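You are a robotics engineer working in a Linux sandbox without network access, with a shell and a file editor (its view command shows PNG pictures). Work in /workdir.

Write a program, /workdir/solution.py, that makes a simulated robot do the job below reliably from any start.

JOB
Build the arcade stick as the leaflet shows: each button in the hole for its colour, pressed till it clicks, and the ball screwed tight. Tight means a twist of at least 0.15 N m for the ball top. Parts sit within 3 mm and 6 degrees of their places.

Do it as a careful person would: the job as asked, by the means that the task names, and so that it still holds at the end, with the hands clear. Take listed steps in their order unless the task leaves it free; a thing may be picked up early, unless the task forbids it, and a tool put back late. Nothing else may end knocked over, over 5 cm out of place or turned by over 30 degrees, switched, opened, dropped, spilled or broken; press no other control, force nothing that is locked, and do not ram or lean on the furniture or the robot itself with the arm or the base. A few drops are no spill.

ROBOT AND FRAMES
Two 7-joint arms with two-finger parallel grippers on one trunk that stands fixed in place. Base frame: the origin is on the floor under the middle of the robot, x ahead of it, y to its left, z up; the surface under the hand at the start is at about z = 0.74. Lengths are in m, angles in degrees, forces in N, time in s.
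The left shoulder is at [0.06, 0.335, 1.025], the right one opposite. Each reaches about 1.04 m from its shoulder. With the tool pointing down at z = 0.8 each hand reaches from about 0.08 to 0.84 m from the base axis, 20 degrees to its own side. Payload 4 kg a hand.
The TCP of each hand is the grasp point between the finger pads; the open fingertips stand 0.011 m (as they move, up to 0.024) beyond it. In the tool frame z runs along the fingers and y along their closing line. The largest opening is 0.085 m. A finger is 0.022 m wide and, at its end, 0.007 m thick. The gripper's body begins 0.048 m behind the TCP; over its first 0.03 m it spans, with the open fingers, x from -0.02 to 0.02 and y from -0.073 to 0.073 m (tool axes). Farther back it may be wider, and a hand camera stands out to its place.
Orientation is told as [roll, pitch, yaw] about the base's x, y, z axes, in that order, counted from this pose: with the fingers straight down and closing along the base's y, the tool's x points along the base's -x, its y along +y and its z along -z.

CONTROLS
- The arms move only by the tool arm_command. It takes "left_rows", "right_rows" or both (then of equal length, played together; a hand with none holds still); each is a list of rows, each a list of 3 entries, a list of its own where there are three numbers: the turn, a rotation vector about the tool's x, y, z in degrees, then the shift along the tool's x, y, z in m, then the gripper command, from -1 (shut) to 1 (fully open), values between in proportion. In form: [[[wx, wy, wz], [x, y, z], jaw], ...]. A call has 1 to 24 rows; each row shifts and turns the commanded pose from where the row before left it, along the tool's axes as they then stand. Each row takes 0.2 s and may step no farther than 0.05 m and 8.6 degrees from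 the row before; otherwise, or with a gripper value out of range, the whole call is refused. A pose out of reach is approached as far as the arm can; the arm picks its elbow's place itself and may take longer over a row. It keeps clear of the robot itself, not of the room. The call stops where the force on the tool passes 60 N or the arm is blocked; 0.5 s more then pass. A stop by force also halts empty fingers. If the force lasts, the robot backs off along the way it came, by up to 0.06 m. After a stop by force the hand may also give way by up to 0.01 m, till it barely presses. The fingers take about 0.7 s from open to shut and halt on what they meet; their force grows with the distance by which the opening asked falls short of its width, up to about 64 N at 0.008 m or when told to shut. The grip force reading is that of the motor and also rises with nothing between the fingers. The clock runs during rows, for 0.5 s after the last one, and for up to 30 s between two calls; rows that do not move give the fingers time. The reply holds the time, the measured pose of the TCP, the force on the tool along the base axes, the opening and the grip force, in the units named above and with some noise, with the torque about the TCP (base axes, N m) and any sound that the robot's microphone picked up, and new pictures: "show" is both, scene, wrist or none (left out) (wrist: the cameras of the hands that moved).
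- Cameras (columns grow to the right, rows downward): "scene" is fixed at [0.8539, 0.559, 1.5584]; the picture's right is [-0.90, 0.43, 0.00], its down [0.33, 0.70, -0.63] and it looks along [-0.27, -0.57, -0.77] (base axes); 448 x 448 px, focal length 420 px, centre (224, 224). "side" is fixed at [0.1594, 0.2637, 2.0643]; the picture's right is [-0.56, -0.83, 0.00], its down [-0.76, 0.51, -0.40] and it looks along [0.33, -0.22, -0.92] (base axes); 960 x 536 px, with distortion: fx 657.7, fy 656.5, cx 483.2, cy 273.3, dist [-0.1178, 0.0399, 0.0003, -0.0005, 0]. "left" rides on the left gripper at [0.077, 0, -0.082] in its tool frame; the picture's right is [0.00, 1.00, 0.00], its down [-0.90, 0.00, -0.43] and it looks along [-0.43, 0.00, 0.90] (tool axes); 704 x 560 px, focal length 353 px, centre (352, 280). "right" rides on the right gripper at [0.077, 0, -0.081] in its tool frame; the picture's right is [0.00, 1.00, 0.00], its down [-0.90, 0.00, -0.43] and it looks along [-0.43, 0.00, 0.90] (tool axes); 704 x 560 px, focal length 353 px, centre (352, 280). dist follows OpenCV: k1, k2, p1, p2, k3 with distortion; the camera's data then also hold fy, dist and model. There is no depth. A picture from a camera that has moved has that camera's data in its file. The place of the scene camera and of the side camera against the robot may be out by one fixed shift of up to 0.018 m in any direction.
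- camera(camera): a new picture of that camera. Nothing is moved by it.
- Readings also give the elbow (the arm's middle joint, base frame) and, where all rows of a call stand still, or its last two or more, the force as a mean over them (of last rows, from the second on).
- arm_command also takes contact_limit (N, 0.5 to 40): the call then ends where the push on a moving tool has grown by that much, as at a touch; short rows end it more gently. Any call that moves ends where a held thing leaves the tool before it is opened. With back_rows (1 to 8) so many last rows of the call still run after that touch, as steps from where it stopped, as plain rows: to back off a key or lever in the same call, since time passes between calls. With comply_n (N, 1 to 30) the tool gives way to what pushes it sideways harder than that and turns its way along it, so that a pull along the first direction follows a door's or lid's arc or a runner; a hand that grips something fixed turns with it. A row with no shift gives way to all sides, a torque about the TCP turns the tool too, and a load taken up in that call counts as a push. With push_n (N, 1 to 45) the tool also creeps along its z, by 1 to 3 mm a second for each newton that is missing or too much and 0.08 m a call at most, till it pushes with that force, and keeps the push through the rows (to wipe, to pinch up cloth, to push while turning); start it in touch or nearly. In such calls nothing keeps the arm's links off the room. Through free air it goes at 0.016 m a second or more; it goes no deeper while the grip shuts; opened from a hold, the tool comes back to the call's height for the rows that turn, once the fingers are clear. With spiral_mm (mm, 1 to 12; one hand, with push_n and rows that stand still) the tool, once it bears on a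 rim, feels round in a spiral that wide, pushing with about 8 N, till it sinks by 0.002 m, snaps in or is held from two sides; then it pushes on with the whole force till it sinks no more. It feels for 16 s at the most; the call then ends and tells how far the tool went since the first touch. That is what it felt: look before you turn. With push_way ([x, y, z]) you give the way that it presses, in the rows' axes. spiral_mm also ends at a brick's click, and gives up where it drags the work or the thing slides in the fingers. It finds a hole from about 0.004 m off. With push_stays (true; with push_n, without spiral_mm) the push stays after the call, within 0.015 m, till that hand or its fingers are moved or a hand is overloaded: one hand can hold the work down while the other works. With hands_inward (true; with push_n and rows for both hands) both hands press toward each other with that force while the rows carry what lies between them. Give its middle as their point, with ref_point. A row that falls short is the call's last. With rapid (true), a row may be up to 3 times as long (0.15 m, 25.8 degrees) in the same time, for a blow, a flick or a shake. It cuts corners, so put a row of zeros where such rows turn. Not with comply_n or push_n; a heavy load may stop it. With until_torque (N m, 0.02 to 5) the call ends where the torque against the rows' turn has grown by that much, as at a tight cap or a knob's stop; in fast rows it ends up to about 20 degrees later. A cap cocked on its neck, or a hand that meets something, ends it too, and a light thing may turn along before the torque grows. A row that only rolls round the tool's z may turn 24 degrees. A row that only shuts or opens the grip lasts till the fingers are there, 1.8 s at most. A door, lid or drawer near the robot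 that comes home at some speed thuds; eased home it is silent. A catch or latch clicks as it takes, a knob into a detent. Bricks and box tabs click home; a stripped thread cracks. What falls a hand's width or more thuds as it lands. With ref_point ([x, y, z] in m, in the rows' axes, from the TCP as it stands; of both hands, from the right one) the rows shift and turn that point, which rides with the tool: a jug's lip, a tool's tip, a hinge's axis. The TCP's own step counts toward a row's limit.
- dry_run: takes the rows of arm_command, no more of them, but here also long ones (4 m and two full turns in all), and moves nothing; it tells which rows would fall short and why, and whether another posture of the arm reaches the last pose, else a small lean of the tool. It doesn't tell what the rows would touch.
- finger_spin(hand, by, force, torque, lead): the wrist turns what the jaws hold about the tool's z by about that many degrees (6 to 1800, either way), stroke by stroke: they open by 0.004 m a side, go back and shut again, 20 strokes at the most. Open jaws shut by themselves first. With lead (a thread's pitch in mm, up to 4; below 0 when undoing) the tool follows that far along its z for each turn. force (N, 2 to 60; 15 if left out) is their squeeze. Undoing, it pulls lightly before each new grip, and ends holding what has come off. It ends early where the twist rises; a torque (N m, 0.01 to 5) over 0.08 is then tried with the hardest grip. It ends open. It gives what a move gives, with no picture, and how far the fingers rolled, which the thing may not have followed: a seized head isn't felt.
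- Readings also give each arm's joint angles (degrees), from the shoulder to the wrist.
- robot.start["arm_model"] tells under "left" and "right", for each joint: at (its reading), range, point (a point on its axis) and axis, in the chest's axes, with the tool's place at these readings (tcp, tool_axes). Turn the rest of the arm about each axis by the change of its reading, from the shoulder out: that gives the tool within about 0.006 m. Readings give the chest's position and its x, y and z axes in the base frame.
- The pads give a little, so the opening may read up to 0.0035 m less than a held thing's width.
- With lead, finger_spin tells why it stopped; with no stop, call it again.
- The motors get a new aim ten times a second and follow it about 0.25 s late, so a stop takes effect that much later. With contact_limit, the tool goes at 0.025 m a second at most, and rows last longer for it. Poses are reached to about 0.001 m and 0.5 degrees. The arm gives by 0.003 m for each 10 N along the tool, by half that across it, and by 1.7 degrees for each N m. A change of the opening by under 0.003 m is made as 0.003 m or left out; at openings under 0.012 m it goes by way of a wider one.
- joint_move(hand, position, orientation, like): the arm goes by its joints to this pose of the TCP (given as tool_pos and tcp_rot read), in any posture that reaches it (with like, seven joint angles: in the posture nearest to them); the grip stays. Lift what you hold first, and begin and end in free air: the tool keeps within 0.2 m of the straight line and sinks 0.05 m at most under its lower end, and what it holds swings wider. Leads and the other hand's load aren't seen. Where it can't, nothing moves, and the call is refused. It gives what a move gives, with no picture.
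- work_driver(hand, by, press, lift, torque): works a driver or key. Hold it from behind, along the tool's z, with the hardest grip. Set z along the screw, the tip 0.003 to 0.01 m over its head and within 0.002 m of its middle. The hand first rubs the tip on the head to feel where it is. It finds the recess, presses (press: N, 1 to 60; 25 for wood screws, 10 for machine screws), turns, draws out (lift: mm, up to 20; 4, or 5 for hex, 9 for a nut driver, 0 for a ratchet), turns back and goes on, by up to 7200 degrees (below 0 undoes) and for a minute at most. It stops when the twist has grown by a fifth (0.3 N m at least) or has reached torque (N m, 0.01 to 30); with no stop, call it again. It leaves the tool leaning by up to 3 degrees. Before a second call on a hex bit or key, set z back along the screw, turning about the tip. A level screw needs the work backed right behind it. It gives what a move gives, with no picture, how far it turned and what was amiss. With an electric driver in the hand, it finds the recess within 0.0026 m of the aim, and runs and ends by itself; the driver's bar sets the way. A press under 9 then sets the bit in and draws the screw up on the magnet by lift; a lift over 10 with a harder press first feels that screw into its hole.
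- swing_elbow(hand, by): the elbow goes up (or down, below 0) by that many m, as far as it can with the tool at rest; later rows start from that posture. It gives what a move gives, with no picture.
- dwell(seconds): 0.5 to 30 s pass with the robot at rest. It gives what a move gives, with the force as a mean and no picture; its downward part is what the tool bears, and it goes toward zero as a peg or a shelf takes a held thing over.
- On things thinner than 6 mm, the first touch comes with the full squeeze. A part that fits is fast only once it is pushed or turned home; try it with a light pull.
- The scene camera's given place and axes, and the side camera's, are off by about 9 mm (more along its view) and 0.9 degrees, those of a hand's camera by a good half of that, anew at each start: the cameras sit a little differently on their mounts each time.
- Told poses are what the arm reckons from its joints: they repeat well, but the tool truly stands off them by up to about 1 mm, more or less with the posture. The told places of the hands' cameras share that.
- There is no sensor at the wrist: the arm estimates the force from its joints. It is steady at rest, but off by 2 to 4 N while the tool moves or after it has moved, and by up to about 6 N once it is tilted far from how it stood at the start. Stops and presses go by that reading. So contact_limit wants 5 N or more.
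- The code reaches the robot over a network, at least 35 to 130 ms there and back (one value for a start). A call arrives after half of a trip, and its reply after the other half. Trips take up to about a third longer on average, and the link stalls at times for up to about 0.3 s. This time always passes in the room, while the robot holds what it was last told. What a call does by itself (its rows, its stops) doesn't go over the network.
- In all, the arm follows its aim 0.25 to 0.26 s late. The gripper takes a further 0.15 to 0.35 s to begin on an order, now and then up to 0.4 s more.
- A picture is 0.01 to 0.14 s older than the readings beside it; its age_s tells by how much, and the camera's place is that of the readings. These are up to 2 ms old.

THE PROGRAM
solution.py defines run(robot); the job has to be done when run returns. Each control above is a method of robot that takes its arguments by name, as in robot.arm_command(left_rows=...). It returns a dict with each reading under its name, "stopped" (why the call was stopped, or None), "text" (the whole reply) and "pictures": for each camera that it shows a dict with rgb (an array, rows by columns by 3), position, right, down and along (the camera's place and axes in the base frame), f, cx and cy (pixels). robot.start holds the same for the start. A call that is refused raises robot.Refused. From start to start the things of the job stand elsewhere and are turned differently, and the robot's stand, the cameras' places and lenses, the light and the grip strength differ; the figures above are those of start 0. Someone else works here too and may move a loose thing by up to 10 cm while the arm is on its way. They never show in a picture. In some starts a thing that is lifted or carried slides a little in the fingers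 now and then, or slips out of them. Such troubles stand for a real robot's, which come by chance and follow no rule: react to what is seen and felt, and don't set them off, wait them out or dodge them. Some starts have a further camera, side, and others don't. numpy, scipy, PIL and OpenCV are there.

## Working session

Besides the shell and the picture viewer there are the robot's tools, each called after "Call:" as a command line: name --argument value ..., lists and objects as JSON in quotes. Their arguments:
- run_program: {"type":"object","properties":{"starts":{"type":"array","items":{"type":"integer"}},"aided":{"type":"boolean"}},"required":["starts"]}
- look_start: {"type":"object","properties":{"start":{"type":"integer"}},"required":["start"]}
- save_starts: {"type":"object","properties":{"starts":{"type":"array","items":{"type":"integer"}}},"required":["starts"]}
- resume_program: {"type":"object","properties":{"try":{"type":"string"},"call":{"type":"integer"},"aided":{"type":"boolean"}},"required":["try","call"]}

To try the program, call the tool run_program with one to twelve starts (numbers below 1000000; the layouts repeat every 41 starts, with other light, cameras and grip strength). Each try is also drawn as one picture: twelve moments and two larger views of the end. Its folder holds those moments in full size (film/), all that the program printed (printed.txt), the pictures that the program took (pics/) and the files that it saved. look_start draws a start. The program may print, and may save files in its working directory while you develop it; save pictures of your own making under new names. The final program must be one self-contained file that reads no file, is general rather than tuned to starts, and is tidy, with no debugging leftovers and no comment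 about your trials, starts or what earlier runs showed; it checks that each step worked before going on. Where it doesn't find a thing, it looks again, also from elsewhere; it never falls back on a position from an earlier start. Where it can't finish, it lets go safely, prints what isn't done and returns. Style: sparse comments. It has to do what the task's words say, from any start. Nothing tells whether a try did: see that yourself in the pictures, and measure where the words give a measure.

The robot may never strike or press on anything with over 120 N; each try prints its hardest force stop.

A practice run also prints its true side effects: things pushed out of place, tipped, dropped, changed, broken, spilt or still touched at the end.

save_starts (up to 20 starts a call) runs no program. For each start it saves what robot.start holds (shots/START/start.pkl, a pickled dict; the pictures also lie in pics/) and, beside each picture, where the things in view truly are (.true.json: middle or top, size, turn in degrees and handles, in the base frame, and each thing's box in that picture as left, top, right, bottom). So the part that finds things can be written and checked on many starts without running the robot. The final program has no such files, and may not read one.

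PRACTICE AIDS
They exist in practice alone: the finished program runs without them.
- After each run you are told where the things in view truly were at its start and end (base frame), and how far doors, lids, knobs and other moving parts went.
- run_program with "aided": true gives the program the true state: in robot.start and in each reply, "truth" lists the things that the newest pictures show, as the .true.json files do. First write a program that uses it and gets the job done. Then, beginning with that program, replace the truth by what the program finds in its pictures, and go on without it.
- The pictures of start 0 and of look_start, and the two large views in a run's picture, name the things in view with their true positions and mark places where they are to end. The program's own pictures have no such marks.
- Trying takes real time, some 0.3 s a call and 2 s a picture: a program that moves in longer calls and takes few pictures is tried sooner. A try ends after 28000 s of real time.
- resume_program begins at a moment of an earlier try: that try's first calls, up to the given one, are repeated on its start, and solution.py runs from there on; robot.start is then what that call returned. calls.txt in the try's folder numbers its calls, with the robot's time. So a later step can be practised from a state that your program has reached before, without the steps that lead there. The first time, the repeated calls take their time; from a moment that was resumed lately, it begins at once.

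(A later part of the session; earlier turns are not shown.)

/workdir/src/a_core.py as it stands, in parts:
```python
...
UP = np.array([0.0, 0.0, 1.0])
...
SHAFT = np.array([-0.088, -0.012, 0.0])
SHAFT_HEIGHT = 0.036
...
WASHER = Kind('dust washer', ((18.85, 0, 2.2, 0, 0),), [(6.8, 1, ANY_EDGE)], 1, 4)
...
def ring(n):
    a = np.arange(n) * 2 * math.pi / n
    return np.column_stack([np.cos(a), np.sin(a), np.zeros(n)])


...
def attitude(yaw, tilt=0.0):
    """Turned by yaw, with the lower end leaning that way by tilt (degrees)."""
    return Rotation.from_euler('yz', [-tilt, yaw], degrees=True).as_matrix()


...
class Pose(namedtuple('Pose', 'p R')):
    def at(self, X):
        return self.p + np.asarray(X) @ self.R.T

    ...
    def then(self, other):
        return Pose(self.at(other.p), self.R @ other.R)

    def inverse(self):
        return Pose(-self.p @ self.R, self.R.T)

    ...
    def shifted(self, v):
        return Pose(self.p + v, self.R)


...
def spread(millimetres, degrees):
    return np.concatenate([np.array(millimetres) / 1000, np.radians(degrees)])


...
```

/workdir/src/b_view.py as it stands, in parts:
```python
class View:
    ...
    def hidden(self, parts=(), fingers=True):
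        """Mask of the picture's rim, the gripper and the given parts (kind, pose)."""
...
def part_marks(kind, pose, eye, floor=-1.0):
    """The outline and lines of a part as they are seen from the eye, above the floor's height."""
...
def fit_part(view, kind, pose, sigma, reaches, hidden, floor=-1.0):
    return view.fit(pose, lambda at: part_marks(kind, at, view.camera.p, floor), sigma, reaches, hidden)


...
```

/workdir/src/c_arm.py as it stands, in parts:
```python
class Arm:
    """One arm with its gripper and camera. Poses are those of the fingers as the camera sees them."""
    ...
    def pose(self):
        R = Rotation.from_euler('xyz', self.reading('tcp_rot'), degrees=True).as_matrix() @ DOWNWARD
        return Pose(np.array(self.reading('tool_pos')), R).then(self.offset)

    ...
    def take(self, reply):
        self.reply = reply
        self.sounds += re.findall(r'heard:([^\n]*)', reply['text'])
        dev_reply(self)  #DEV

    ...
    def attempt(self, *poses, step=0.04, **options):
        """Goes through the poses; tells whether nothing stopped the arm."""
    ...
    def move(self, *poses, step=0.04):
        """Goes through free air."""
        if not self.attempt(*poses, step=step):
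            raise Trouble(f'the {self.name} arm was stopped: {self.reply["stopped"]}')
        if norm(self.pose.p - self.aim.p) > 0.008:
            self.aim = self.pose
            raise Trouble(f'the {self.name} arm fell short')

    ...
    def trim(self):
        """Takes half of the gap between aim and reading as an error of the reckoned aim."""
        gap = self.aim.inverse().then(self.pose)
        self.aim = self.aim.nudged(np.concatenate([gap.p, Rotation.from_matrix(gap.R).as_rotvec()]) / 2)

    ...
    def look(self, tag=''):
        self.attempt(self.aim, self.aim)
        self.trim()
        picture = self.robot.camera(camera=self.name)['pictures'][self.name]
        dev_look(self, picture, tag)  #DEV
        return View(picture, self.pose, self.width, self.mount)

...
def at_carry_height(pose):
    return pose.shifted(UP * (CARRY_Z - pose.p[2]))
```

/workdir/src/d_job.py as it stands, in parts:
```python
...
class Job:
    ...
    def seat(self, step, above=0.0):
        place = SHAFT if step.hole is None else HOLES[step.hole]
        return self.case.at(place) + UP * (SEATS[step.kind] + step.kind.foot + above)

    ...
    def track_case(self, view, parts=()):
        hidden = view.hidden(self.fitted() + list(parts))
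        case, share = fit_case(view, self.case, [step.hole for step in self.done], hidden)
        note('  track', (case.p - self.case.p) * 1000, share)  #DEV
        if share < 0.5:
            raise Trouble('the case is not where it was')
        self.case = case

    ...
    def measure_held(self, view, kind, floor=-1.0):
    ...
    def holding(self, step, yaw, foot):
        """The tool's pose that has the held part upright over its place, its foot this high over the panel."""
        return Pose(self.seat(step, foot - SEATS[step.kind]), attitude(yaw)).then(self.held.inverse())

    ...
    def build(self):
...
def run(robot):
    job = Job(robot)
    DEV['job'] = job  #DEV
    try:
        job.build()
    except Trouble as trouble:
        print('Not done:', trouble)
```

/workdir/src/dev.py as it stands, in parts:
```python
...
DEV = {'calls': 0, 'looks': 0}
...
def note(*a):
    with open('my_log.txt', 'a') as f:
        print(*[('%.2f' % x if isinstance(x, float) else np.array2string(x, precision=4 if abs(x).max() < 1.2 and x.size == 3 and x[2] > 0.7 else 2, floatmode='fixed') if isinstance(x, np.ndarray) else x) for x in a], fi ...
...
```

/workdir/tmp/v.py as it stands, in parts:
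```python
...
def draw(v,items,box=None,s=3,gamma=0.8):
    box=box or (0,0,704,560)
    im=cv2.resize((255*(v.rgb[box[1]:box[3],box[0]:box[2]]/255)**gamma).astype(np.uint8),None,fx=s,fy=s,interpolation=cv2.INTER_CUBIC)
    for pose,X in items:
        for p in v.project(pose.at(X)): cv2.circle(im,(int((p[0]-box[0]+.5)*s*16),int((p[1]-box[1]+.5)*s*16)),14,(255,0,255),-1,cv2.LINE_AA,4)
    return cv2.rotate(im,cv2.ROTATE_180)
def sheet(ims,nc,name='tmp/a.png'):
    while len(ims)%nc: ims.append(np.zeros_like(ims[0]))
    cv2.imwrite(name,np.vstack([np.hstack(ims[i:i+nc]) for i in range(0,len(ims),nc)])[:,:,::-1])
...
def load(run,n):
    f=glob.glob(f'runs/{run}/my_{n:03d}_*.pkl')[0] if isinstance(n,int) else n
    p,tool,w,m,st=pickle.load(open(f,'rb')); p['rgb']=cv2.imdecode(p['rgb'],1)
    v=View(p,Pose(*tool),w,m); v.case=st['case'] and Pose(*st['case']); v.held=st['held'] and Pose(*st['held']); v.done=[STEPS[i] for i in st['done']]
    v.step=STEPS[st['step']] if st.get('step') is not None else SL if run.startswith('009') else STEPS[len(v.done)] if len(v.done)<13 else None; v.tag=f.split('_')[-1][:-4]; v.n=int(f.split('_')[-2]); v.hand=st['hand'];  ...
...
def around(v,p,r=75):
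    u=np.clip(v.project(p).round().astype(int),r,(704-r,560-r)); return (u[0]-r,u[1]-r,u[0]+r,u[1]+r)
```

```bash
cd /workdir && awk '$1>=90 && $1<=121' runs/011_start11/my_calls.txt | cut -c1-300; awk '$1>=58 && $1<=89' runs/011_start3/my_calls.txt | cut -c1-150,215-460; grep -A32 "STEP dust" runs/011_start3/my_log.txt
```

```text
90 109.0 l [0.7427, -0.0224, 0.8667] [-0.4, -16.3, -7.0] e [ 0.71  0.23 -0.2 ] F [0.3, 1.6, 1.9] [-0.24, 0.17, 0.08] w 0.034 30.3 [25.9, 64.2, -13.9, 35.4, 20.3, 66.7, 151.0] [0.4018, 0.1699, 1.2099] []
91 109.8 l [0.7416, -0.0228, 0.8656] [-0.3, -16.3, -7.1] e [-0.39 -0.17  0.5 ] F [-0.3, 1.0, 1.0] [-0.13, 0.09, 0.12] w 0.034 30.4 [26.0, 64.1, -13.9, 35.8, 20.3, 66.5, 150.8] [0.402, 0.1691, 1.2099] []
92 111.2 l [0.742, -0.0232, 0.8588] [0.2, -16.4, -7.5] e [ 0.02 -0.56  1.91] F [-0.4, 0.1, 1.4] [-0.03, 0.07, 0.09] w 0.034 30.2 [26.2, 64.5, -13.7, 36.1, 20.7, 65.8, 150.8] [0.403, 0.168, 1.207] ["stopped in row 3 (left hand): the force on the tool changed by as much as was asked; the commanded pos
93 112.2 l [0.742, -0.0232, 0.8588] [0.1, -16.4, -7.5] e [ 0. -0. -0.] F [-0.3, 0.2, 1.2] [-0.06, 0.09, 0.1] w 0.034 30.5 [26.1, 64.4, -13.7, 36.2, 20.6, 65.7, 150.8] [0.4029, 0.1679, 1.2079] []
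95 113.6 l [0.742, -0.0232, 0.8588] [0.1, -16.4, -7.5] e [ 0. -0. -0.] F [-0.3, 0.3, 1.4] [-0.03, 0.12, 0.07] w 0.0432 0.1 [26.1, 64.4, -13.7, 36.2, 20.6, 65.7, 150.8] [0.4029, 0.1679, 1.2079] []
96 116.3 l [0.7403, -0.0223, 0.8546] [-14.0, -8.3, 70.2] e [-0.4   0.64 -0.45] F [0.0, -0.5, 0.9] [0.03, 0.1, 0.08] w 0.0432 0.1 [31.6, 67.1, -0.2, 29.6, 11.5, 71.5, 76.6] [0.393, 0.132, 1.1891] []
97 117.8 l [0.7408, -0.0223, 0.855] [-14.0, -8.2, 70.4] e [ 0.1   0.63 -0.05] F [0.3, 0.5, 0.8] [-0.1, 0.17, 0.0] w 0.0344 15.8 [31.5, 67.2, -0.2, 29.2, 11.5, 71.7, 76.6] [0.3929, 0.1319, 1.188] []
98 122.0 l [0.7435, -0.02, 0.8548] [-14.1, -8.1, -4.9] e [ 1.49 -1.19  0.75] F [5.2, -4.5, -0.1] [-0.14, -0.15, 0.12] w 0.0344 16.0 [17.8, 69.4, -24.5, 27.5, 12.9, 72.4, 159.0] [0.4359, 0.2159, 1.175] []
99 123.7 l [0.7435, -0.0201, 0.8547] [-14.1, -8.2, -5.0] e [ 1.49 -1.29  0.65] F [-0.2, -0.4, -0.2] [-0.11, -0.08, 0.08] w 0.0432 0.1 [17.8, 69.5, -24.5, 27.4, 12.9, 72.4, 159.1] [0.4361, 0.2148, 1.175] []
100 126.5 l [0.739, -0.0213, 0.8555] [-13.7, -8.1, 70.9] e [-1.49  2.21  0.46] F [-0.4, -0.7, 0.6] [0.03, -0.05, 0.1] w 0.0432 0.2 [31.3, 67.0, -1.0, 29.5, 12.1, 71.9, 75.9] [0.3938, 0.1329, 1.1888] []
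101 127.8 l [0.7405, -0.0217, 0.8558] [-14.2, -8.3, 70.9] e [0.02 1.81 0.75] F [5.1, -4.4, 0.4] [0.09, -0.13, 0.1] w 0.034 16.3 [31.5, 66.9, -0.8, 29.9, 12.3, 71.3, 75.7] [0.3929, 0.1331, 1.1898] []
102 130.4 l [0.7434, -0.0197, 0.8555] [-13.9, -8.5, -4.2] e [ 1.6  -0.3   1.46] F [6.0, -7.7, 1.4] [0.07, -0.2, 0.14] w 0.034 15.2 [17.5, 68.8, -25.2, 29.1, 13.9, 71.2, 157.7] [0.4349, 0.2179, 1.1801] []
103 132.1 l [0.7433, -0.0197, 0.8554] [-14.0, -8.5, -4.1] e [ 1.5  -0.31  1.35] F [-1.0, -1.8, 1.4] [0.23, -0.01, 0.13] w 0.0428 0.1 [17.5, 68.9, -25.2, 29.0, 13.9, 71.2, 157.7] [0.435, 0.2181, 1.1791] []
104 134.8 l [0.7369, -0.0209, 0.8537] [-13.3, -8.2, 70.5] e [-3.35  2.76 -1.34] F [0.2, 0.8, -0.1] [-0.12, 0.08, 0.02] w 0.0428 0.0 [31.2, 67.2, -1.8, 29.4, 12.9, 72.4, 76.0] [0.3949, 0.1341, 1.1878] []
105 136.1 l [0.7398, -0.0219, 0.855] [-13.6, -8.1, 70.4] e [-0.45  1.76 -0.04] F [5.2, -1.8, 0.3] [-0.26, -0.16, 0.0] w 0.034 16.1 [31.1, 67.4, -1.9, 28.8, 12.9, 72.4, 76.2] [0.3951, 0.1339, 1.1869] []
106 140.4 l [0.7424, -0.0198, 0.8548] [-14.0, -8.0, -4.5] e [ 0.85 -0.27  0.75] F [8.7, -8.4, 1.0] [-0.11, -0.29, 0.24] w 0.0344 16.5 [17.5, 69.3, -25.9, 28.1, 14.3, 72.3, 158.1] [0.436, 0.218, 1.1761] []
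107 142.0 l [0.7424, -0.0199, 0.8548] [-14.0, -8.0, -4.5] e [ 0.85 -0.37  0.75] F [-1.4, -0.2, 0.8] [-0.05, -0.24, 0.24] w 0.0432 0.1 [17.5, 69.3, -25.8, 28.0, 14.3, 72.3, 158.0] [0.436, 0.217, 1.1759] []
108 144.6 l [0.7362, -0.0194, 0.8525] [-13.3, -8.3, 70.6] e [-3.45  4.32 -2.54] F [-0.3, -1.0, 1.1] [0.17, -0.02, 0.15] w 0.0432 0.1 [31.0, 66.9, -2.3, 30.4, 13.5, 71.7, 75.6] [0.3941, 0.135, 1.1901] []
109 146.6 l [0.7395, -0.0208, 0.8546] [-13.8, -8.3, 70.1] e [-0.14  2.93 -0.44] F [6.7, -2.7, 1.5] [-0.08, -0.03, 0.02] w 0.0344 15.6 [31.0, 66.9, -2.4, 30.0, 13.6, 71.5, 76.2] [0.3951, 0.135, 1.1899] []
110 150.4 l [0.7402, -0.0196, 0.8545] [-13.9, -7.9, -4.6] e [-0.76 -0.    0.45] F [8.2, -8.0, 0.5] [-0.22, -0.05, 0.15] w 0.0344 16.2 [17.4, 69.0, -26.5, 28.8, 15.0, 72.0, 157.7] [0.4359, 0.2189, 1.1778] []
111 152.0 l [0.7402, -0.0197, 0.8546] [-13.8, -7.9, -4.6] e [-0.76 -0.1   0.56] F [-0.2, 0.4, 0.6] [-0.1, 0.06, 0.1] w 0.0432 0.0 [17.4, 69.1, -26.4, 28.6, 15.1, 72.1, 157.7] [0.4361, 0.218, 1.1771] []
112 155.4 l [0.7357, -0.0179, 0.853] [-13.5, -8.6, 70.1] e [-2.74  4.87 -2.04] F [-0.5, -0.1, 0.8] [0.01, -0.06, 0.1] w 0.0432 0.1 [30.9, 66.2, -2.7, 31.9, 14.3, 70.7, 75.7] [0.393, 0.1371, 1.1949] []
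113 156.8 l [0.7373, -0.0182, 0.855] [-13.8, -8.3, 70.2] e [-1.14  4.57 -0.04] F [2.5, -1.9, 2.8] [0.1, -0.08, 0.14] w 0.034 16.7 [30.7, 66.2, -2.9, 31.6, 14.1, 70.7, 75.8] [0.3939, 0.1379, 1.195] []
114 159.4 l [0.7398, -0.0195, 0.855] [-14.1, -8.2, -4.6] e [ 0.05 -0.86  0.95] F [7.5, -11.5, 1.5] [0.08, -0.23, 0.23] w 0.0336 16.0 [16.9, 68.6, -27.3, 30.1, 15.7, 71.0, 157.4] [0.4361, 0.2229, 1.181] []
115 161.0 l [0.7397, -0.0196, 0.8549] [-14.1, -8.2, -4.5] e [-0.05 -0.96  0.85] F [-1.3, -1.7, 0.4] [0.16, -0.12, 0.17] w 0.0436 0.1 [16.9, 68.7, -27.3, 30.0, 15.7, 71.1, 157.4] [0.436, 0.2219, 1.18] []
116 163.8 l [0.7335, -0.0161, 0.8519] [-13.2, -8.8, 70.3] e [-2.87  6.15 -3.13] F [-1.1, -1.0, -1.3] [0.09, -0.12, 0.1] w 0.0436 0.1 [30.9, 66.1, -3.1, 32.4, 14.8, 70.8, 75.4] [0.3931, 0.1371, 1.1957] []
117 165.2 l [0.7352, -0.0168, 0.8537] [-13.5, -8.5, 70.3] e [-1.17  5.44 -1.34] F [2.1, -3.1, -1.4] [-0.05, -0.32, 0.04] w 0.0344 19.3 [30.7, 66.0, -3.2, 32.3, 14.7, 70.6, 75.5] [0.393, 0.138, 1.1961] []
118 168.3 l [0.7359, -0.0192, 0.8536] [-13.7, -8.0, -4.8] e [-1.77 -1.08 -0.44] F [5.8, -10.2, 1.0] [0.0, 0.07, 0.21] w 0.0336 16.4 [16.8, 68.3, -27.7, 31.2, 16.4, 70.7, 157.1] [0.435, 0.223, 1.1829] []
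119 169.9 l [0.7358, -0.0194, 0.8535] [-13.7, -8.0, -4.9] e [-1.87 -1.28 -0.54] F [0.6, 0.1, 0.8] [-0.05, 0.13, 0.13] w 0.0436 0.0 [16.9, 68.4, -27.7, 31.1, 16.4, 70.8, 157.1] [0.435, 0.223, 1.1829] []
120 173.2 l [0.7335, -0.0124, 0.8527] [-13.2, -8.4, 70.4] e [ 0.03  8.52 -2.33] F [0.0, -0.3, 1.5] [0.08, 0.14, 0.03] w 0.0436 0.1 [30.3, 65.6, -3.7, 33.4, 15.0, 70.2, 75.3] [0.3931, 0.1421, 1.1989] []
121 174.4 l [0.7336, -0.0122, 0.8835] [-13.2, -8.4, 70.4] e [ 0.1   0.2  -0.43] F [-0.3, -1.6, 0.7] [0.32, 0.02, 0.07] w 0.0436 0.1 [30.3, 64.6, -3.9, 29.8, 14.8, 74.6, 76.4] [0.3912, 0.1431, 1.2051] []
59 76.9 l [0.4736, -0.0324, 0.858] [0.0, 1.7, -22.0] e [0.44 0.61 0.23] F [-1.9, 1.2, -1.2] [-0.28, -0.2, 0.16] w 0.0364 24.6 [35.3, 44.1, -10.0, 77.3
60 77.9 l [0.4735, -0.0324, 0.8579] [0.0, 1.7, -22.0] e [0.34 0.61 0.13] F [-1.9, 1.2, -1.3] [-0.28, -0.21, 0.16] w 0.0364 23.8 [35.4, 44.1, -10.0, 77
62 78.9 l [0.4719, -0.0327, 0.8529] [0.0, -2.2, -22.1] e [-0.26 -0.07 -0.94] F [0.1, 0.1, 0.1] [-0.04, 0.17, 0.26] w 0.0364 25.0 [36.3, 42.0, -9.3, 82
63 79.7 l [0.4722, -0.0326, 0.8522] [0.0, -2.2, -22.0] e [0.04 0.03 0.36] F [-0.6, -0.8, 0.0] [0.06, 0.07, 0.23] w 0.0364 24.8 [36.2, 42.1, -9.4, 82.7
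64 80.5 l [0.472, -0.0326, 0.8499] [0.0, -2.1, -22.0] e [-0.16  0.03 -0.14] F [-2.7, 1.9, 1.8] [-0.31, -0.26, 0.23] w 0.0364 24.8 [36.2, 42.3, -9.4, 8
65 82.6 l [0.4727, -0.0333, 0.8409] [-0.1, -2.3, -22.0] e [ 0.54 -0.67 21.35] F [-1.1, 1.5, 0.9] [-0.25, -0.03, 0.1] w 0.036 24.7 [36.1, 43.0, -9.6, 8 (left hand): the force on the tool changed by as much as was asked; the commanded pose now lies on the row's line, as far along as the tool got"]
66 99.8 l [0.4728, -0.0331, 0.839] [-0.2, -1.4, -21.9] e [ 0.1   0.2  -1.89] F [-5.1, 3.8, 5.8] [-0.34, 0.09, 0.01] w 0.036 24.0 [34.2, 44.0, -12.5, 8 went since the first touch: [0.0002, -0.0004, -0.0014]']
67 100.8 l [0.4729, -0.0333, 0.839] [-0.3, -1.5, -21.9] e [ 0.1 -0.2  0. ] F [-4.9, 3.6, 5.3] [-0.38, 0.08, 0.01] w 0.036 24.8 [34.2, 44.0, -12.5, 82.
69 102.1 l [0.4725, -0.0323, 0.8528] [0.1, -5.7, -22.2] e [ 1.26 -0.11 -4.66] F [-0.5, -0.4, -0.6] [0.08, -0.05, -0.05] w 0.036 24.8 [35.2, 40.4, -11.
70 103.1 l [0.4724, -0.0323, 0.853] [0.0, -5.7, -22.2] e [ 1.15 -0.11 -4.45] F [-0.5, -0.4, 0.1] [0.07, -0.05, -0.06] w 0.036 24.8 [35.2, 40.4, -11.8,
72 104.2 l [0.4714, -0.0321, 0.8525] [0.1, -7.2, -22.2] e [ 0.95 -0.1  -1.68] F [-0.6, 1.8, -0.8] [-0.13, 0.08, -0.01] w 0.036 24.5 [35.8, 39.6, -11.3
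73 105.0 l [0.4713, -0.0318, 0.8509] [0.1, -7.1, -22.2] e [ 0.85  0.2  -1.28] F [-0.7, 1.5, -0.5] [-0.06, 0.08, 0.03] w 0.036 24.7 [35.8, 39.7, -11.3,
74 105.8 l [0.4709, -0.0319, 0.8498] [0.1, -7.1, -22.2] e [ 0.45  0.1  -0.58] F [-0.9, 2.4, -0.8] [-0.22, 0.01, 0.1] w 0.036 24.6 [35.8, 39.8, -11.3, 
75 107.7 l [0.4705, -0.0321, 0.8396] [-0.3, -6.8, -21.7] e [ 0.05 -0.11 19.3 ] F [-1.7, 1.3, 1.5] [-0.08, -0.17, 0.13] w 0.036 24.1 [35.5, 40.8, -11.5row 6 (left hand): the force on the tool changed by as much as was asked; the commanded pose now lies on the row's line, as far along as the tool got"]
76 124.9 l [0.4695, -0.0319, 0.8379] [-0.3, -7.2, -22.7] e [-1.01  0.21 -1.7 ] F [-0.6, -1.1, 6.4] [-0.01, 0.15, -0.06] w 0.036 24.6 [33.9, 40.9, -14.ol went since the first touch: [-0.0009, 0.0004, -0.0015]']
77 126.0 l [0.4695, -0.0317, 0.8379] [-0.3, -7.2, -22.7] e [0.  0.2 0. ] F [-0.6, -1.2, 6.0] [0.01, 0.13, -0.06] w 0.036 24.4 [33.9, 40.9, -14.2, 90.0
79 127.1 l [0.4691, -0.0298, 0.8523] [-0.3, -8.3, -21.3] e [-0.89  2.04 -5.13] F [-0.6, 1.3, -1.6] [-0.29, -0.04, -0.04] w 0.036 24.7 [34.2, 39.0, -13
80 128.1 l [0.469, -0.03, 0.8528] [-0.3, -8.3, -21.3] e [-0.99  1.84 -4.63] F [-0.6, 1.4, -1.5] [-0.29, -0.02, -0.04] w 0.036 24.1 [34.2, 38.9, -13.9,
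82 129.1 l [0.4691, -0.0304, 0.8515] [0.0, -10.3, -21.3] e [-0.69  1.27 -2.22] F [-1.2, 1.1, -0.5] [-0.1, -0.16, -0.05] w 0.036 24.6 [35.4, 38.1, -12.
83 129.9 l [0.4697, -0.0312, 0.8505] [0.1, -10.4, -21.9] e [-0.1   0.48 -1.22] F [1.1, 1.4, -1.1] [-0.2, 0.18, -0.05] w 0.036 24.4 [35.4, 38.3, -12.9,
84 130.8 l [0.4698, -0.0313, 0.85] [0.1, -10.4, -21.9] e [0.   0.38 0.08] F [-2.5, 0.6, -0.6] [-0.01, -0.27, 0.07] w 0.036 24.4 [35.4, 38.4, -12.8, 92
85 132.7 l [0.4705, -0.0322, 0.8386] [0.1, -10.4, -21.9] e [ 0.7  -0.52 17.9 ] F [-1.5, 1.0, 0.3] [-0.03, -0.17, 0.03] w 0.036 25.0 [35.5, 39.5, -12.7 7 (left hand): the force on the tool changed by as much as was asked; the commanded pose now lies on the row's line, as far along as the tool got"]
86 147.8 l [0.4672, -0.0324, 0.8194] [0.3, -10.7, -23.0] e [ -3.31  -0.19 -19.21] F [0.2, -0.8, 1.4] [0.34, 0.1, 0.11] w 0.036 24.1 [35.2, 41.1, -13.7l went since the first touch: [-0.0034, 0.0, -0.019]', 'stopped in row 2 (left hand): it sank and bears again, or is held from two sides; the commanded pose is now the measured one']
87 148.8 l [0.4672, -0.0325, 0.8194] [0.3, -10.7, -23.0] e [ 0.  -0.1  0. ] F [-0.4, -1.3, 1.0] [0.35, 0.1, 0.12] w 0.036 24.6 [35.2, 41.1, -13.7, 94.
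89 150.2 l [0.4672, -0.0325, 0.8194] [0.3, -10.7, -23.0] e [ 0.   -0.05  0.  ] F [-0.7, -1.6, 0.7] [0.38, 0.09, 0.12] w 0.0424 0.0 [35.2, 41.1, -13.7,
STEP dust washer black None t 56.10 call 43
 look 11 survey
  seen dus/bla(0.642,0.295)1.99 bal/red(0.675,0.225)1.74
  plan 0.00 0 16.04 -21.89
 look 12 pre
  near [-0.03  0.08  0.00] 2.00
  grip 0.04 24.20 [-1.8, 1.1, -0.6]
 look 13 high
  held [-0.0004  0.2276  1.0115] [ 0.04 -1.70] 0.53
  track [ 0.31 -0.05 -0.01] 0.96
 look 14 low
  held [ 0.0789 -0.1845  0.9487] [-0.00  3.73] 0.83
  track [ 0.03 -0.28  0.01] 0.92
 look 15 in
  held [ 0.01 -0.06 -0.65] [0.03 3.26] 0.63
  err [-0.21 -0.08 -0.94] [0.09 0.02 0.36] [-0.13  0.03 -0.14]
  in False lowest 6.72 foot 26.86 [ 0.55 -0.75 25.53] [-4.9, 3.6, 5.3]
 look 16 low
  held [-0.01  0.31  0.16] [0.05 1.70] 0.59
  track [-0.21  0.32 -0.11] 0.93
 look 17 in
  held [-0.01  0.04 -0.32] [0.00 1.58] 0.51
  err [ 1.03 -0.08 -1.67] [ 0.90  0.23 -1.27] [ 0.50  0.13 -0.57]
  in False lowest 7.13 foot 24.98 [-0.93  0.24 24.42] [-0.6, -1.2, 6.0]
 look 18 low
  held [-0.01 -0.02  0.54] [0.02 1.89] 0.52
  track [ 0.31 -0.01 -0.09] 0.94
 look 19 in
  held [-0.02  0.13 -0.10] [ 0.01 -1.12] 0.50
  err [-0.70  1.35 -2.23] [-0.08  0.55 -1.23] [0.02 0.45 0.07]
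  in False lowest 7.97 foot 7.14 [-2.48 -0.65  6.58] [-0.4, -1.3, 1.0]
STEP ball top red None t 151.60 call 90
 look 20 survey
```

```bash
cd /workdir && cat > tmp/s4.py <<'E'
exec(open('tmp/v.py').read())
ims=[]
for run,ns in (('011_start3',(13,14,15,16,17,19)),('010_start3',(13,14,15)),('011_start11',(13,14,15))):
  for n in ns:
    v=load(run,n); pose=v.tool.then(v.held)
    part,share=fit_part(v,WASHER,pose,spread((0.15,0.3,2),(0.2,2,0.01)),(4,2,1.5),v.hidden(fingers=False))
    X=part_marks(WASHER,part,v.camera.p)[0]
    post=np.vstack([0.003*ring(12)+0.036*UP,0.0062*ring(24)+0.027*UP])
    ims.append(draw(v,[(part,X[::3]),(Pose(v.case.at(SHAFT),np.eye(3)),post)],around(v,part.p,80),s=3,gamma=0.45))
sheet(ims,4)
E
python tmp/s4.py
```

```text
(no output)
```

View /workdir/tmp/a.png

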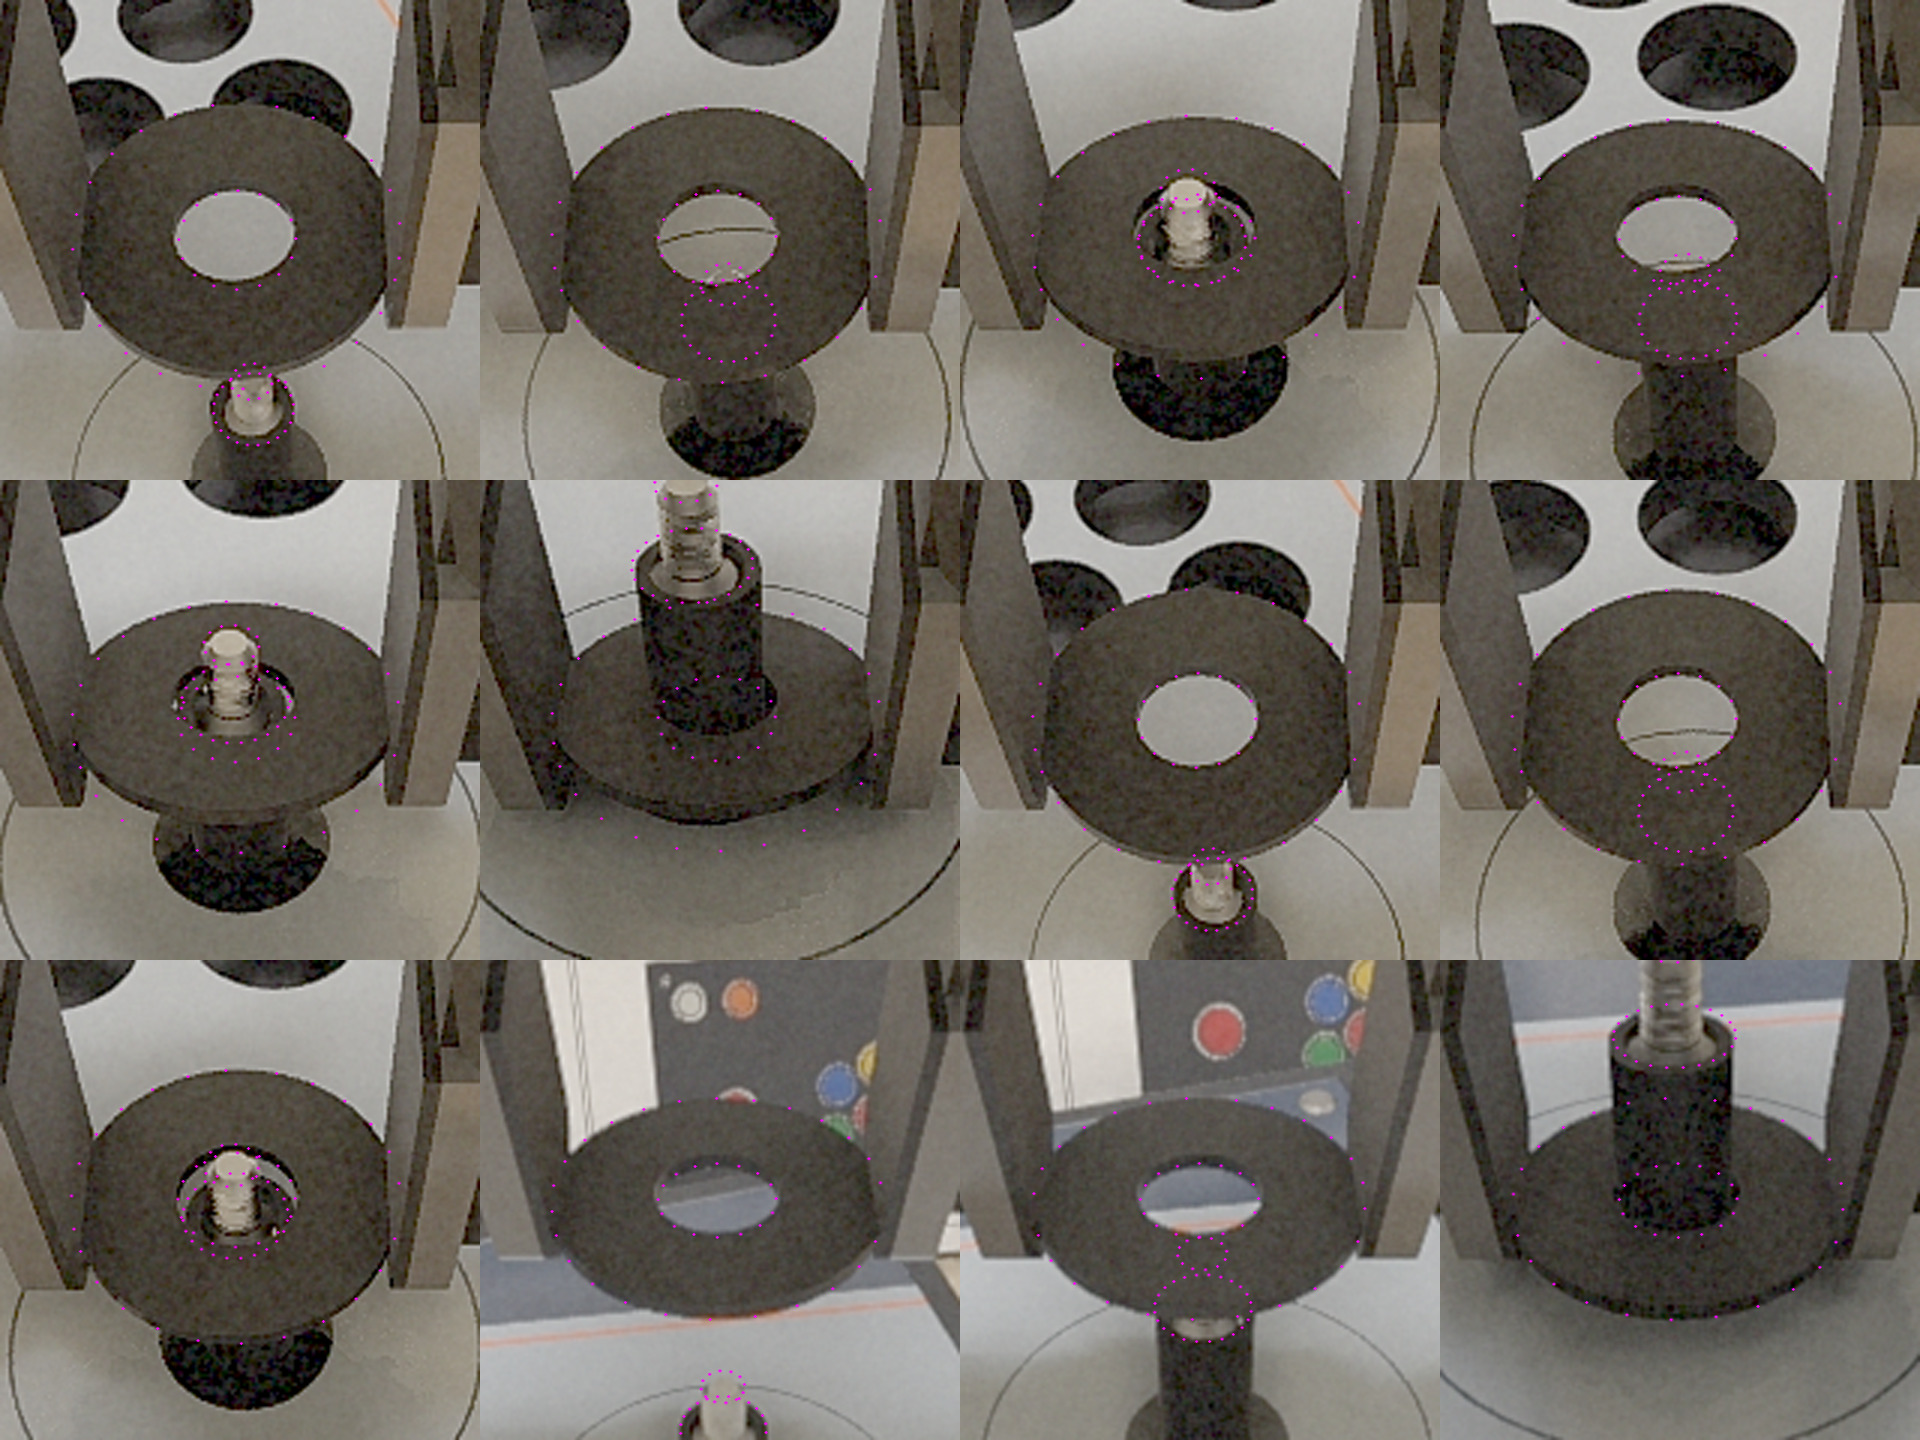

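```bash
cd /workdir && cp solution.py tmp/sol_011.py && cat src/a_core.py src/dev.py src/b_view.py src/c_arm.py src/d_job.py > solution.py && cat >> solution.py <<'E'


def exp_round(robot):
    arm = Arm(robot, 'left')
    def rep(tag, rows, n, **o):
        arm.take(robot.arm_command(left_rows=[[[0,0,0],[0,0,0],1]]*3)); a = arm.pose
        for _ in range(n):
            arm.take(robot.arm_command(left_rows=rows, **o))
        arm.take(robot.arm_command(left_rows=[[[0,0,0],[0,0,0],1]]*3))
        g = a.inverse().then(arm.pose)
        note(tag, g.p * 1000, Rotation.from_matrix(g.R).as_rotvec(degrees=True))
    rep('shift 0.04 x 120 = 4.8', [[[0,0,0],[0.00004,0,0],1]]*24, 5)
    rep('shift -0.16 x 120 = -19.2', [[[0,0,0],[-0.00016,0,0],1]]*24, 5)
    rep('turn 0.04 x 120 = 4.8', [[[0,0,0.04],[0,0,0],1]]*24, 5)
    rep('turn -0.004 x 120 = -0.48', [[[0,0,-0.004],[0,0,0],1]]*24, 5)


def exp_washer(job, arm, step, yaw):
    rng = np.random.default_rng(1)
    kind = step.kind
    arm.move(at_carry_height(job.holding(step, yaw, SHAFT_HEIGHT)))
    view = arm.look('high'); keep = job.held
    job.track_case(view, [(kind, job.measure_held(view, kind))]); job.held = keep
    arm.move(job.holding(step, yaw, 0.044), step=0.015)
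    view = arm.look('low')
    job.track_case(view, [(kind, job.measure_held(view, kind))]); job.held = keep
    for k in range(45):
        off = np.append(rng.uniform(-0.002, 0.002, 2), 0)
        arm.move(job.holding(step, yaw, 0.031).shifted(off), step=0.003); arm.trim()
        arm.move(job.holding(step, yaw, 0.029).shifted(off), step=0.002); arm.trim()
        before = (arm.pose.then(job.held).p - job.seat(step)) @ attitude(yaw) * 1000
        free = arm.attempt(job.holding(step, yaw, 0.018).shifted(off), step=0.001, contact_limit=5)
        note('   TRY', free, off @ attitude(yaw) * 1000, before, (arm.pose.then(job.held).p - job.seat(step)) @ attitude(yaw) * 1000, arm.force)
        if k % 9 == 8:
            view = arm.look('in'); job.measure_held(view, kind); job.held = keep
        arm.move(job.holding(step, yaw, 0.031).shifted(off), step=0.003)
    raise SystemExit


def run(robot):
    exp_round(robot)
    job = Job(robot)
    robot.start = job.arms['left'].reply = robot.dwell(seconds=0.5)
    job.arms['left'].aim = job.arms['left'].pose
    DEV['job'] = job
    plain = job.insert
    job.insert = lambda arm, step, yaw: exp_washer(job, arm, step, yaw) if step.kind is WASHER else plain(arm, step, yaw)
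    try:
        job.build()
    except (Trouble, SystemExit) as trouble:
        print('Not done:', trouble)
E
sed -i 's/    robot.start = job.arms/    job.arms/' solution.py; python -m py_compile solution.py; grep -o '"name": "[^"]*washer[^}]*' shots/3/pics/000_scene.true.json | head -2; grep -o '"name": "[^"]*sleeve[^}]*' shots/3/pics/000_scene.true.json | head -1; python -c "
import json
for t in json.load(open('shots/3/pics/000_scene.true.json'))['things']: print(t)" | cut -c1-200 | head -8
```

```text
"name": "dust washer", "centre": [0.645, 0.295, 0.757], "size": [0.038, 0.036, 0.002], "yaw": 90.0, "tilt": 0, "foot_top_z": [0.756, 0.758], "box": [86, 340, 107, 360]
"name": "shaft sleeve", "centre": [0.645, 0.355, 0.757], "size": [0.013, 0.013, 0.027], "yaw": 90.0, "tilt": 0, "foot_top_z": [0.744, 0.771], "box": [71, 373, 82, 385]
{'name': 'arcade stick', 'centre': [0.562, -0.035, 0.785], 'size': [0.3, 0.21, 0.091], 'yaw': -8.0, 'tilt': 0, 'foot_top_z': [0.74, 0.831], 'box': [130, 168, 298, 308]}
{'name': 'shaft sleeve', 'centre': [0.645, 0.355, 0.757], 'size': [0.013, 0.013, 0.027], 'yaw': 90.0, 'tilt': 0, 'foot_top_z': [0.744, 0.771], 'box': [71, 373, 82, 385]}
{'name': 'dust washer', 'centre': [0.645, 0.295, 0.757], 'size': [0.038, 0.036, 0.002], 'yaw': 90.0, 'tilt': 0, 'foot_top_z': [0.756, 0.758], 'box': [86, 340, 107, 360]}
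{'name': 'arcade button', 'centre': [0.612, -0.36, 0.758], 'size': [0.033, 0.033, 0.027], 'yaw': 89.0, 'tilt': 0, 'foot_top_z': [0.744, 0.771], 'box': [247, 132, 260, 146]}
{'name': 'arcade button', 'centre': [0.549, -0.229, 0.758], 'size': [0.033, 0.033, 0.027], 'yaw': 89.0, 'tilt': 0, 'foot_top_z': [0.744, 0.771], 'box': [249, 172, 262, 187]}
{'name': 'arcade button', 'centre': [0.64, -0.221, 0.758], 'size': [0.033, 0.033, 0.027], 'yaw': -134.0, 'tilt': 0, 'foot_top_z': [0.744, 0.771], 'box': [214, 162, 227, 177]}
{'name': 'arcade button', 'centre': [0.548, -0.294, 0.758], 'size': [0.033, 0.033, 0.027], 'yaw': 89.0, 'tilt': 0, 'foot_top_z': [0.744, 0.771], 'box': [259, 155, 273, 170]}
{'name': 'arcade button', 'centre': [0.547, -0.359, 0.758], 'size': [0.033, 0.033, 0.027], 'yaw': 89.0, 'tilt': 0, 'foot_top_z': [0.744, 0.771]}
```

Call:
run_program --starts '[3]'

```text
start 3: the program ran to its end; ended at 426 s after 280 calls; force stops 0; side effects: as washer is still touched; picture: runs/012_start3/film.png
truly, at the start (base frame, m): arcade stick middle [0.562, -0.035, 0.785], turned -8.0 degrees; shaft sleeve middle [0.645, 0.355, 0.757], turned 90.0 degrees; dust washer middle [0.645, 0.295, 0.757], turned 90.0 degrees; arcade button middle [0.612, -0.36, 0.758], turned 89.0 degrees; arcade button middle [0.549, -0.229, 0.758], turned 89.0 degrees; arcade button middle [0.64, -0.221, 0.758], turned -134.0 degrees; arcade button middle [0.548, -0.294, 0.758], turned 89.0 degrees; arcade button middle [0.547, -0.359, 0.758], turned 89.0 degrees; arcade button middle [0.613, -0.295, 0.758], turned 89.0 degrees; arcade button middle [0.669, -0.358, 0.758], turned -10.0 degrees; arcade button middle [0.678, -0.296, 0.758], turned 89.0 degrees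; small arcade button middle [0.565, 0.358, 0.758], turned 90.0 degrees; small arcade button middle [0.567, 0.251, 0.758], turned 37.0 degrees; ball top middle [0.679, 0.225, 0.761], turned -74.0 degrees; bottom letter boxes door middle [0.547, -0.606, 1.07], turned to 0.0 degrees (shut 0.0, open 105.0); button tray middle [0.613, -0.295, 0.744], turned -91.0 degrees
truly, at the end (base frame, m): arcade stick middle [0.562, -0.035, 0.785], turned -8.0 degrees; shaft sleeve middle [0.474, -0.034, 0.808], turned 45.0 degrees; dust washer middle [0.473, -0.035, 0.827], turned 50.0 degrees; arcade button middle [0.612, -0.36, 0.758], turned 89.0 degrees; arcade button middle [0.549, -0.229, 0.758], turned 89.0 degrees; arcade button middle [0.64, -0.221, 0.758], turned -134.0 degrees; arcade button middle [0.548, -0.294, 0.758], turned 89.0 degrees; arcade button middle [0.547, -0.359, 0.758], turned 89.0 degrees; arcade button middle [0.613, -0.295, 0.758], turned 89.0 degrees; arcade button middle [0.669, -0.358, 0.758], turned -10.0 degrees; arcade button middle [0.678, -0.296, 0.758], turned 89.0 degrees; small arcade button middle [0.565, 0.358, 0.758], turned 90.0 degrees; small arcade button middle [0.567, 0.251, 0.758], turned 37.0 degrees; ball top middle [0.679, 0.225, 0.761], turned -74.0 degrees; bottom letter boxes door middle [0.547, -0.606, 1.07], turned to 0.0 degrees (shut 0.0, open 105.0); network plug middle [0.566, -0.438, 0.746], turned 90.0 degrees
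truly, parts that move: bottom letter boxes door turns from 0 (shut) to 105 (open) degrees: 0 at the start, 0 to 0 on the way, 0 at the end
Not done:
```

```bash
cd /workdir && grep -v " look\|track\|  err" runs/012_start3/my_log.txt | cut -c1-200
```

```text
shift 0.04 x 120 = 4.8 [ 0.00  0.10 -0.10] [0.00 0.00 0.00]
shift -0.16 x 120 = -19.2 [-23.50   0.16  -0.04] [0.00 0.00 0.00]
turn 0.04 x 120 = 4.8 [0.00 0.00 0.00] [-0.01 -0.01  5.00]
turn -0.004 x 120 = -0.48 [-0.10  0.01 -0.00] [0.00 0.00 0.00]
case [ 0.5564 -0.0295  0.7920] -8.07 1.00
calib [ 0.5598 -0.0347  0.7950] -8.39 0.99 [-6.46  5.00 -0.57] [ 0.32 -0.04  0.35] [ 0.77 -0.81 -0.10] 1.00
STEP sleeve black None t 141.20 call 45
  seen dus/bla(0.642,0.294)2.00 bal/red(0.676,0.225)1.77 sle/bla(0.643,0.355)1.75
  plan 0.00 0 21.94 -21.90
  near [ 0.57 -0.28  0.00] 1.59
  grip 0.01 32.40 [0.5, 2.3, 1.4]
  held [-0.00 -0.01  0.58] [-0.01  0.93] 0.63
  held [-0.00  0.13 -0.06] [0.01 0.26] 0.62
  held [ 0.01 -0.01  0.19] [-0.03 -0.53] 0.59
  in False lowest 2.00 foot 0.77 [-0.22  0.51  0.63] [1.0, 0.0, -0.3]
STEP dust washer black None t 175.10 call 71
  seen dus/bla(0.642,0.295)1.99 bal/red(0.676,0.225)1.76
  plan 0.00 0 16.04 -21.88
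  near [0.48 0.08 0.00] 2.00
  grip 0.04 25.40 [0.1, 1.3, -1.0]
  held [ 0.06 -0.15  1.46] [-0.00  1.49] 0.77
  held [ 0.0532 -0.0884  1.0649] [-0.00  1.31] 0.76
   TRY False [-0.63  1.69  0.00] [-0.67  2.03 28.20] [-0.58  0.99 26.50] [-1.50  2.00 -0.20]
   TRY False [-1.99  1.13  0.00] [-1.85  0.92 28.80] [-1.41  1.10 26.50] [ 0.70  0.40 -0.30]
   TRY False [-0.58 -0.57  0.00] [-0.92 -0.65 28.50] [-0.73 -0.79 26.40] [-2.30  0.40  1.40]
   TRY False [1.35 0.15 0.00] [ 1.66  0.17 28.70] [ 1.73 -0.55 26.40] [-1.00  0.10  0.70]
   TRY False [ 0.89 -1.68  0.00] [ 0.85 -1.27 28.90] [ 1.39 -1.27 26.50] [-0.70  0.20  2.00]
   TRY False [0.88 0.52 0.00] [ 0.50  0.35 29.60] [ 0.52  0.04 26.40] [-2.40  0.80  2.80]
   TRY True [-1.06  0.82  0.00] [-0.80  1.39 28.71] [-0.91  1.13 17.51] [-1.70  0.30  1.40]
   TRY True [-0.66 -0.47  0.00] [-0.73 -0.19 28.69] [-0.19 -0.04 17.10] [-1.30 -0.70  1.50]
   TRY False [-1.21 -0.91  0.00] [-1.41 -1.24 28.71] [-1.07 -0.97 26.41] [-2.90  0.30  0.60]
  held [ 0.0530 -0.1164  0.8822] [0.00 0.96] 0.69
   TRY False [-0.75 -1.32  0.00] [-0.48 -1.76 29.40] [-0.48 -1.76 26.50] [-1.80  2.30 -0.10]
   TRY False [ 1.26 -0.44  0.00] [ 1.29  0.02 29.40] [ 1.10 -0.20 26.31] [-0.90  1.60 -0.30]
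   TRY False [-0.77  1.76  0.00] [-0.48  2.04 28.80] [-0.28  1.26 26.40] [0.20 1.10 0.70]
   TRY False [1.38 1.52 0.00] [ 1.15  2.08 28.41] [ 1.52  2.23 26.31] [-1.30  0.40  0.30]
   TRY False [ 0.49 -0.77  0.00] [ 0.26 -1.21 29.60] [ 0.31 -1.08 26.40] [-1.90 -0.80  1.70]
   TRY False [-1.96  1.24  0.00] [-2.20  1.50 29.21] [-1.57  0.93 26.21] [-2.90  0.70  0.00]
   TRY False [ 0.63 -1.40  0.00] [ 0.43 -0.85 28.59] [ 1.07 -1.22 26.30] [-2.00  0.30  2.00]
   TRY False [0.05 1.21 0.00] [-0.12  1.81 28.40] [ 0.16  1.38 26.30] [-0.60  1.30  1.00]
   TRY False [-0.20  1.72  0.00] [-0.30  1.96 28.90] [ 0.17  1.60 26.30] [-2.50  0.20 -0.20]
  held [ 0.0419 -0.1622  0.9447] [-0.01  0.89] 0.68
   TRY False [-1.75 -0.58  0.00] [-2.27  0.19 28.40] [-1.68 -0.76 26.40] [0.6000 0.7000 0.8000]
   TRY False [ 0.50 -1.69  0.00] [-0.01 -1.16 29.50] [ 0.29 -1.46 26.40] [-1.30  1.50  1.80]
   TRY False [-0.00  1.52  0.00] [ 0.19  1.99 28.80] [ 0.68  1.63 26.40] [-1.00 -1.10  0.60]
   TRY False [ 0.70 -0.75  0.00] [ 0.29 -0.38 29.41] [ 0.51 -0.40 26.21] [-0.20  0.50  2.60]
   TRY False [1.25 0.54 0.00] [ 1.31  0.09 28.90] [ 1.07  0.42 26.40] [-1.90  1.00  1.50]
   TRY False [-0.34  0.96  0.00] [-0.26  1.10 28.60] [ 0.13  0.90 26.40] [-3.00  0.20  3.60]
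   TRY False [-1.78  0.66  0.00] [-2.00  1.29 29.41] [-1.62  0.68 26.51] [-1.10  2.20  0.40]
   TRY False [0.25 1.34 0.00] [ 0.09  1.63 29.30] [ 0.16  0.90 26.30] [-3.10 -1.10  1.30]
   TRY False [-1.60  0.66  0.00] [-1.62  1.25 28.51] [-1.12  0.89 26.51] [-0.10  0.60  2.80]
  held [ 0.0623 -0.2924  0.8246] [-0.00  1.02] 0.67
   TRY False [-0.52 -2.01  0.00] [-0.21 -1.31 28.30] [-0.26 -2.10 26.20] [-0.50 -0.60  2.50]
   TRY False [0.78 1.87 0.00] [ 0.46  1.79 29.31] [ 0.74  2.44 26.21] [-1.50  1.30  0.40]
   TRY False [1.44 0.46 0.00] [ 1.63  0.61 28.90] [ 1.69  0.21 26.50] [-0.20  1.20  2.40]
   TRY False [-0.10 -2.17  0.00] [-0.21 -1.43 29.50] [ 0.09 -1.73 26.40] [-1.80  2.00  1.70]
   TRY False [0.21 1.03 0.00] [-0.05  1.65 28.60] [ 0.18  1.10 26.50] [-2.10  1.30  2.50]
   TRY False [ 1.57 -0.31  0.00] [ 1.30  0.19 28.51] [ 1.41 -0.18 26.51] [-2.30  0.60  0.40]
   TRY False [-1.26  0.09  0.00] [-2.27 -0.20 28.30] [-1.10 -0.16 25.50] [-3.90  1.60  0.50]
   TRY False [0.44 2.18 0.00] [-0.28  2.15 28.31] [ 0.35  1.65 26.41] [-2.30  0.10  0.80]
   TRY True [-1.27 -0.59  0.00] [-1.33 -0.14 29.60] [-1.16 -0.29 18.10] [-0.90  2.60  0.10]
  held [ 0.0157 -0.1150  0.7995] [ 0.03 -1.68] 0.63
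   TRY False [1.58 0.30 0.00] [ 1.28  0.41 28.91] [ 1.93  0.13 26.21] [-0.60  0.50 -0.20]
   TRY False [ 1.04 -1.63  0.00] [ 0.76 -1.12 28.20] [ 1.34 -1.52 26.40] [-0.10  2.70  0.70]
   TRY False [0.02 1.81 0.00] [-0.30  1.64 28.70] [-0.15  1.27 26.40] [-0.70  0.90  0.40]
   TRY False [0.64 1.92 0.00] [ 0.16  2.36 28.50] [ 1.18  1.54 26.30] [-2.50  0.60  1.00]
   TRY False [ 0.97 -0.71  0.00] [ 0.14 -0.27 29.70] [ 0.50 -0.59 26.50] [-2.90 -0.20  1.70]
   TRY False [ 1.43 -0.67  0.00] [ 1.46 -0.31 29.40] [ 1.74 -0.74 26.20] [-0.40  1.70  1.30]
   TRY False [ 1.88 -1.13  0.00] [ 1.34 -1.05 29.01] [ 2.06 -1.39 26.21] [-0.70  0.60  2.40]
   TRY False [ 1.71 -0.76  0.00] [ 1.98 -0.47 28.70] [ 2.06 -0.72 26.30] [-1.20  0.70  2.90]
   TRY False [-0.19 -0.87  0.00] [-0.42 -0.65 28.51] [ 0.09 -0.78 26.21] [-3.40  1.80  0.20]
  held [ 0.0477 -0.2594  1.0014] [0.01 0.91] 0.80
```

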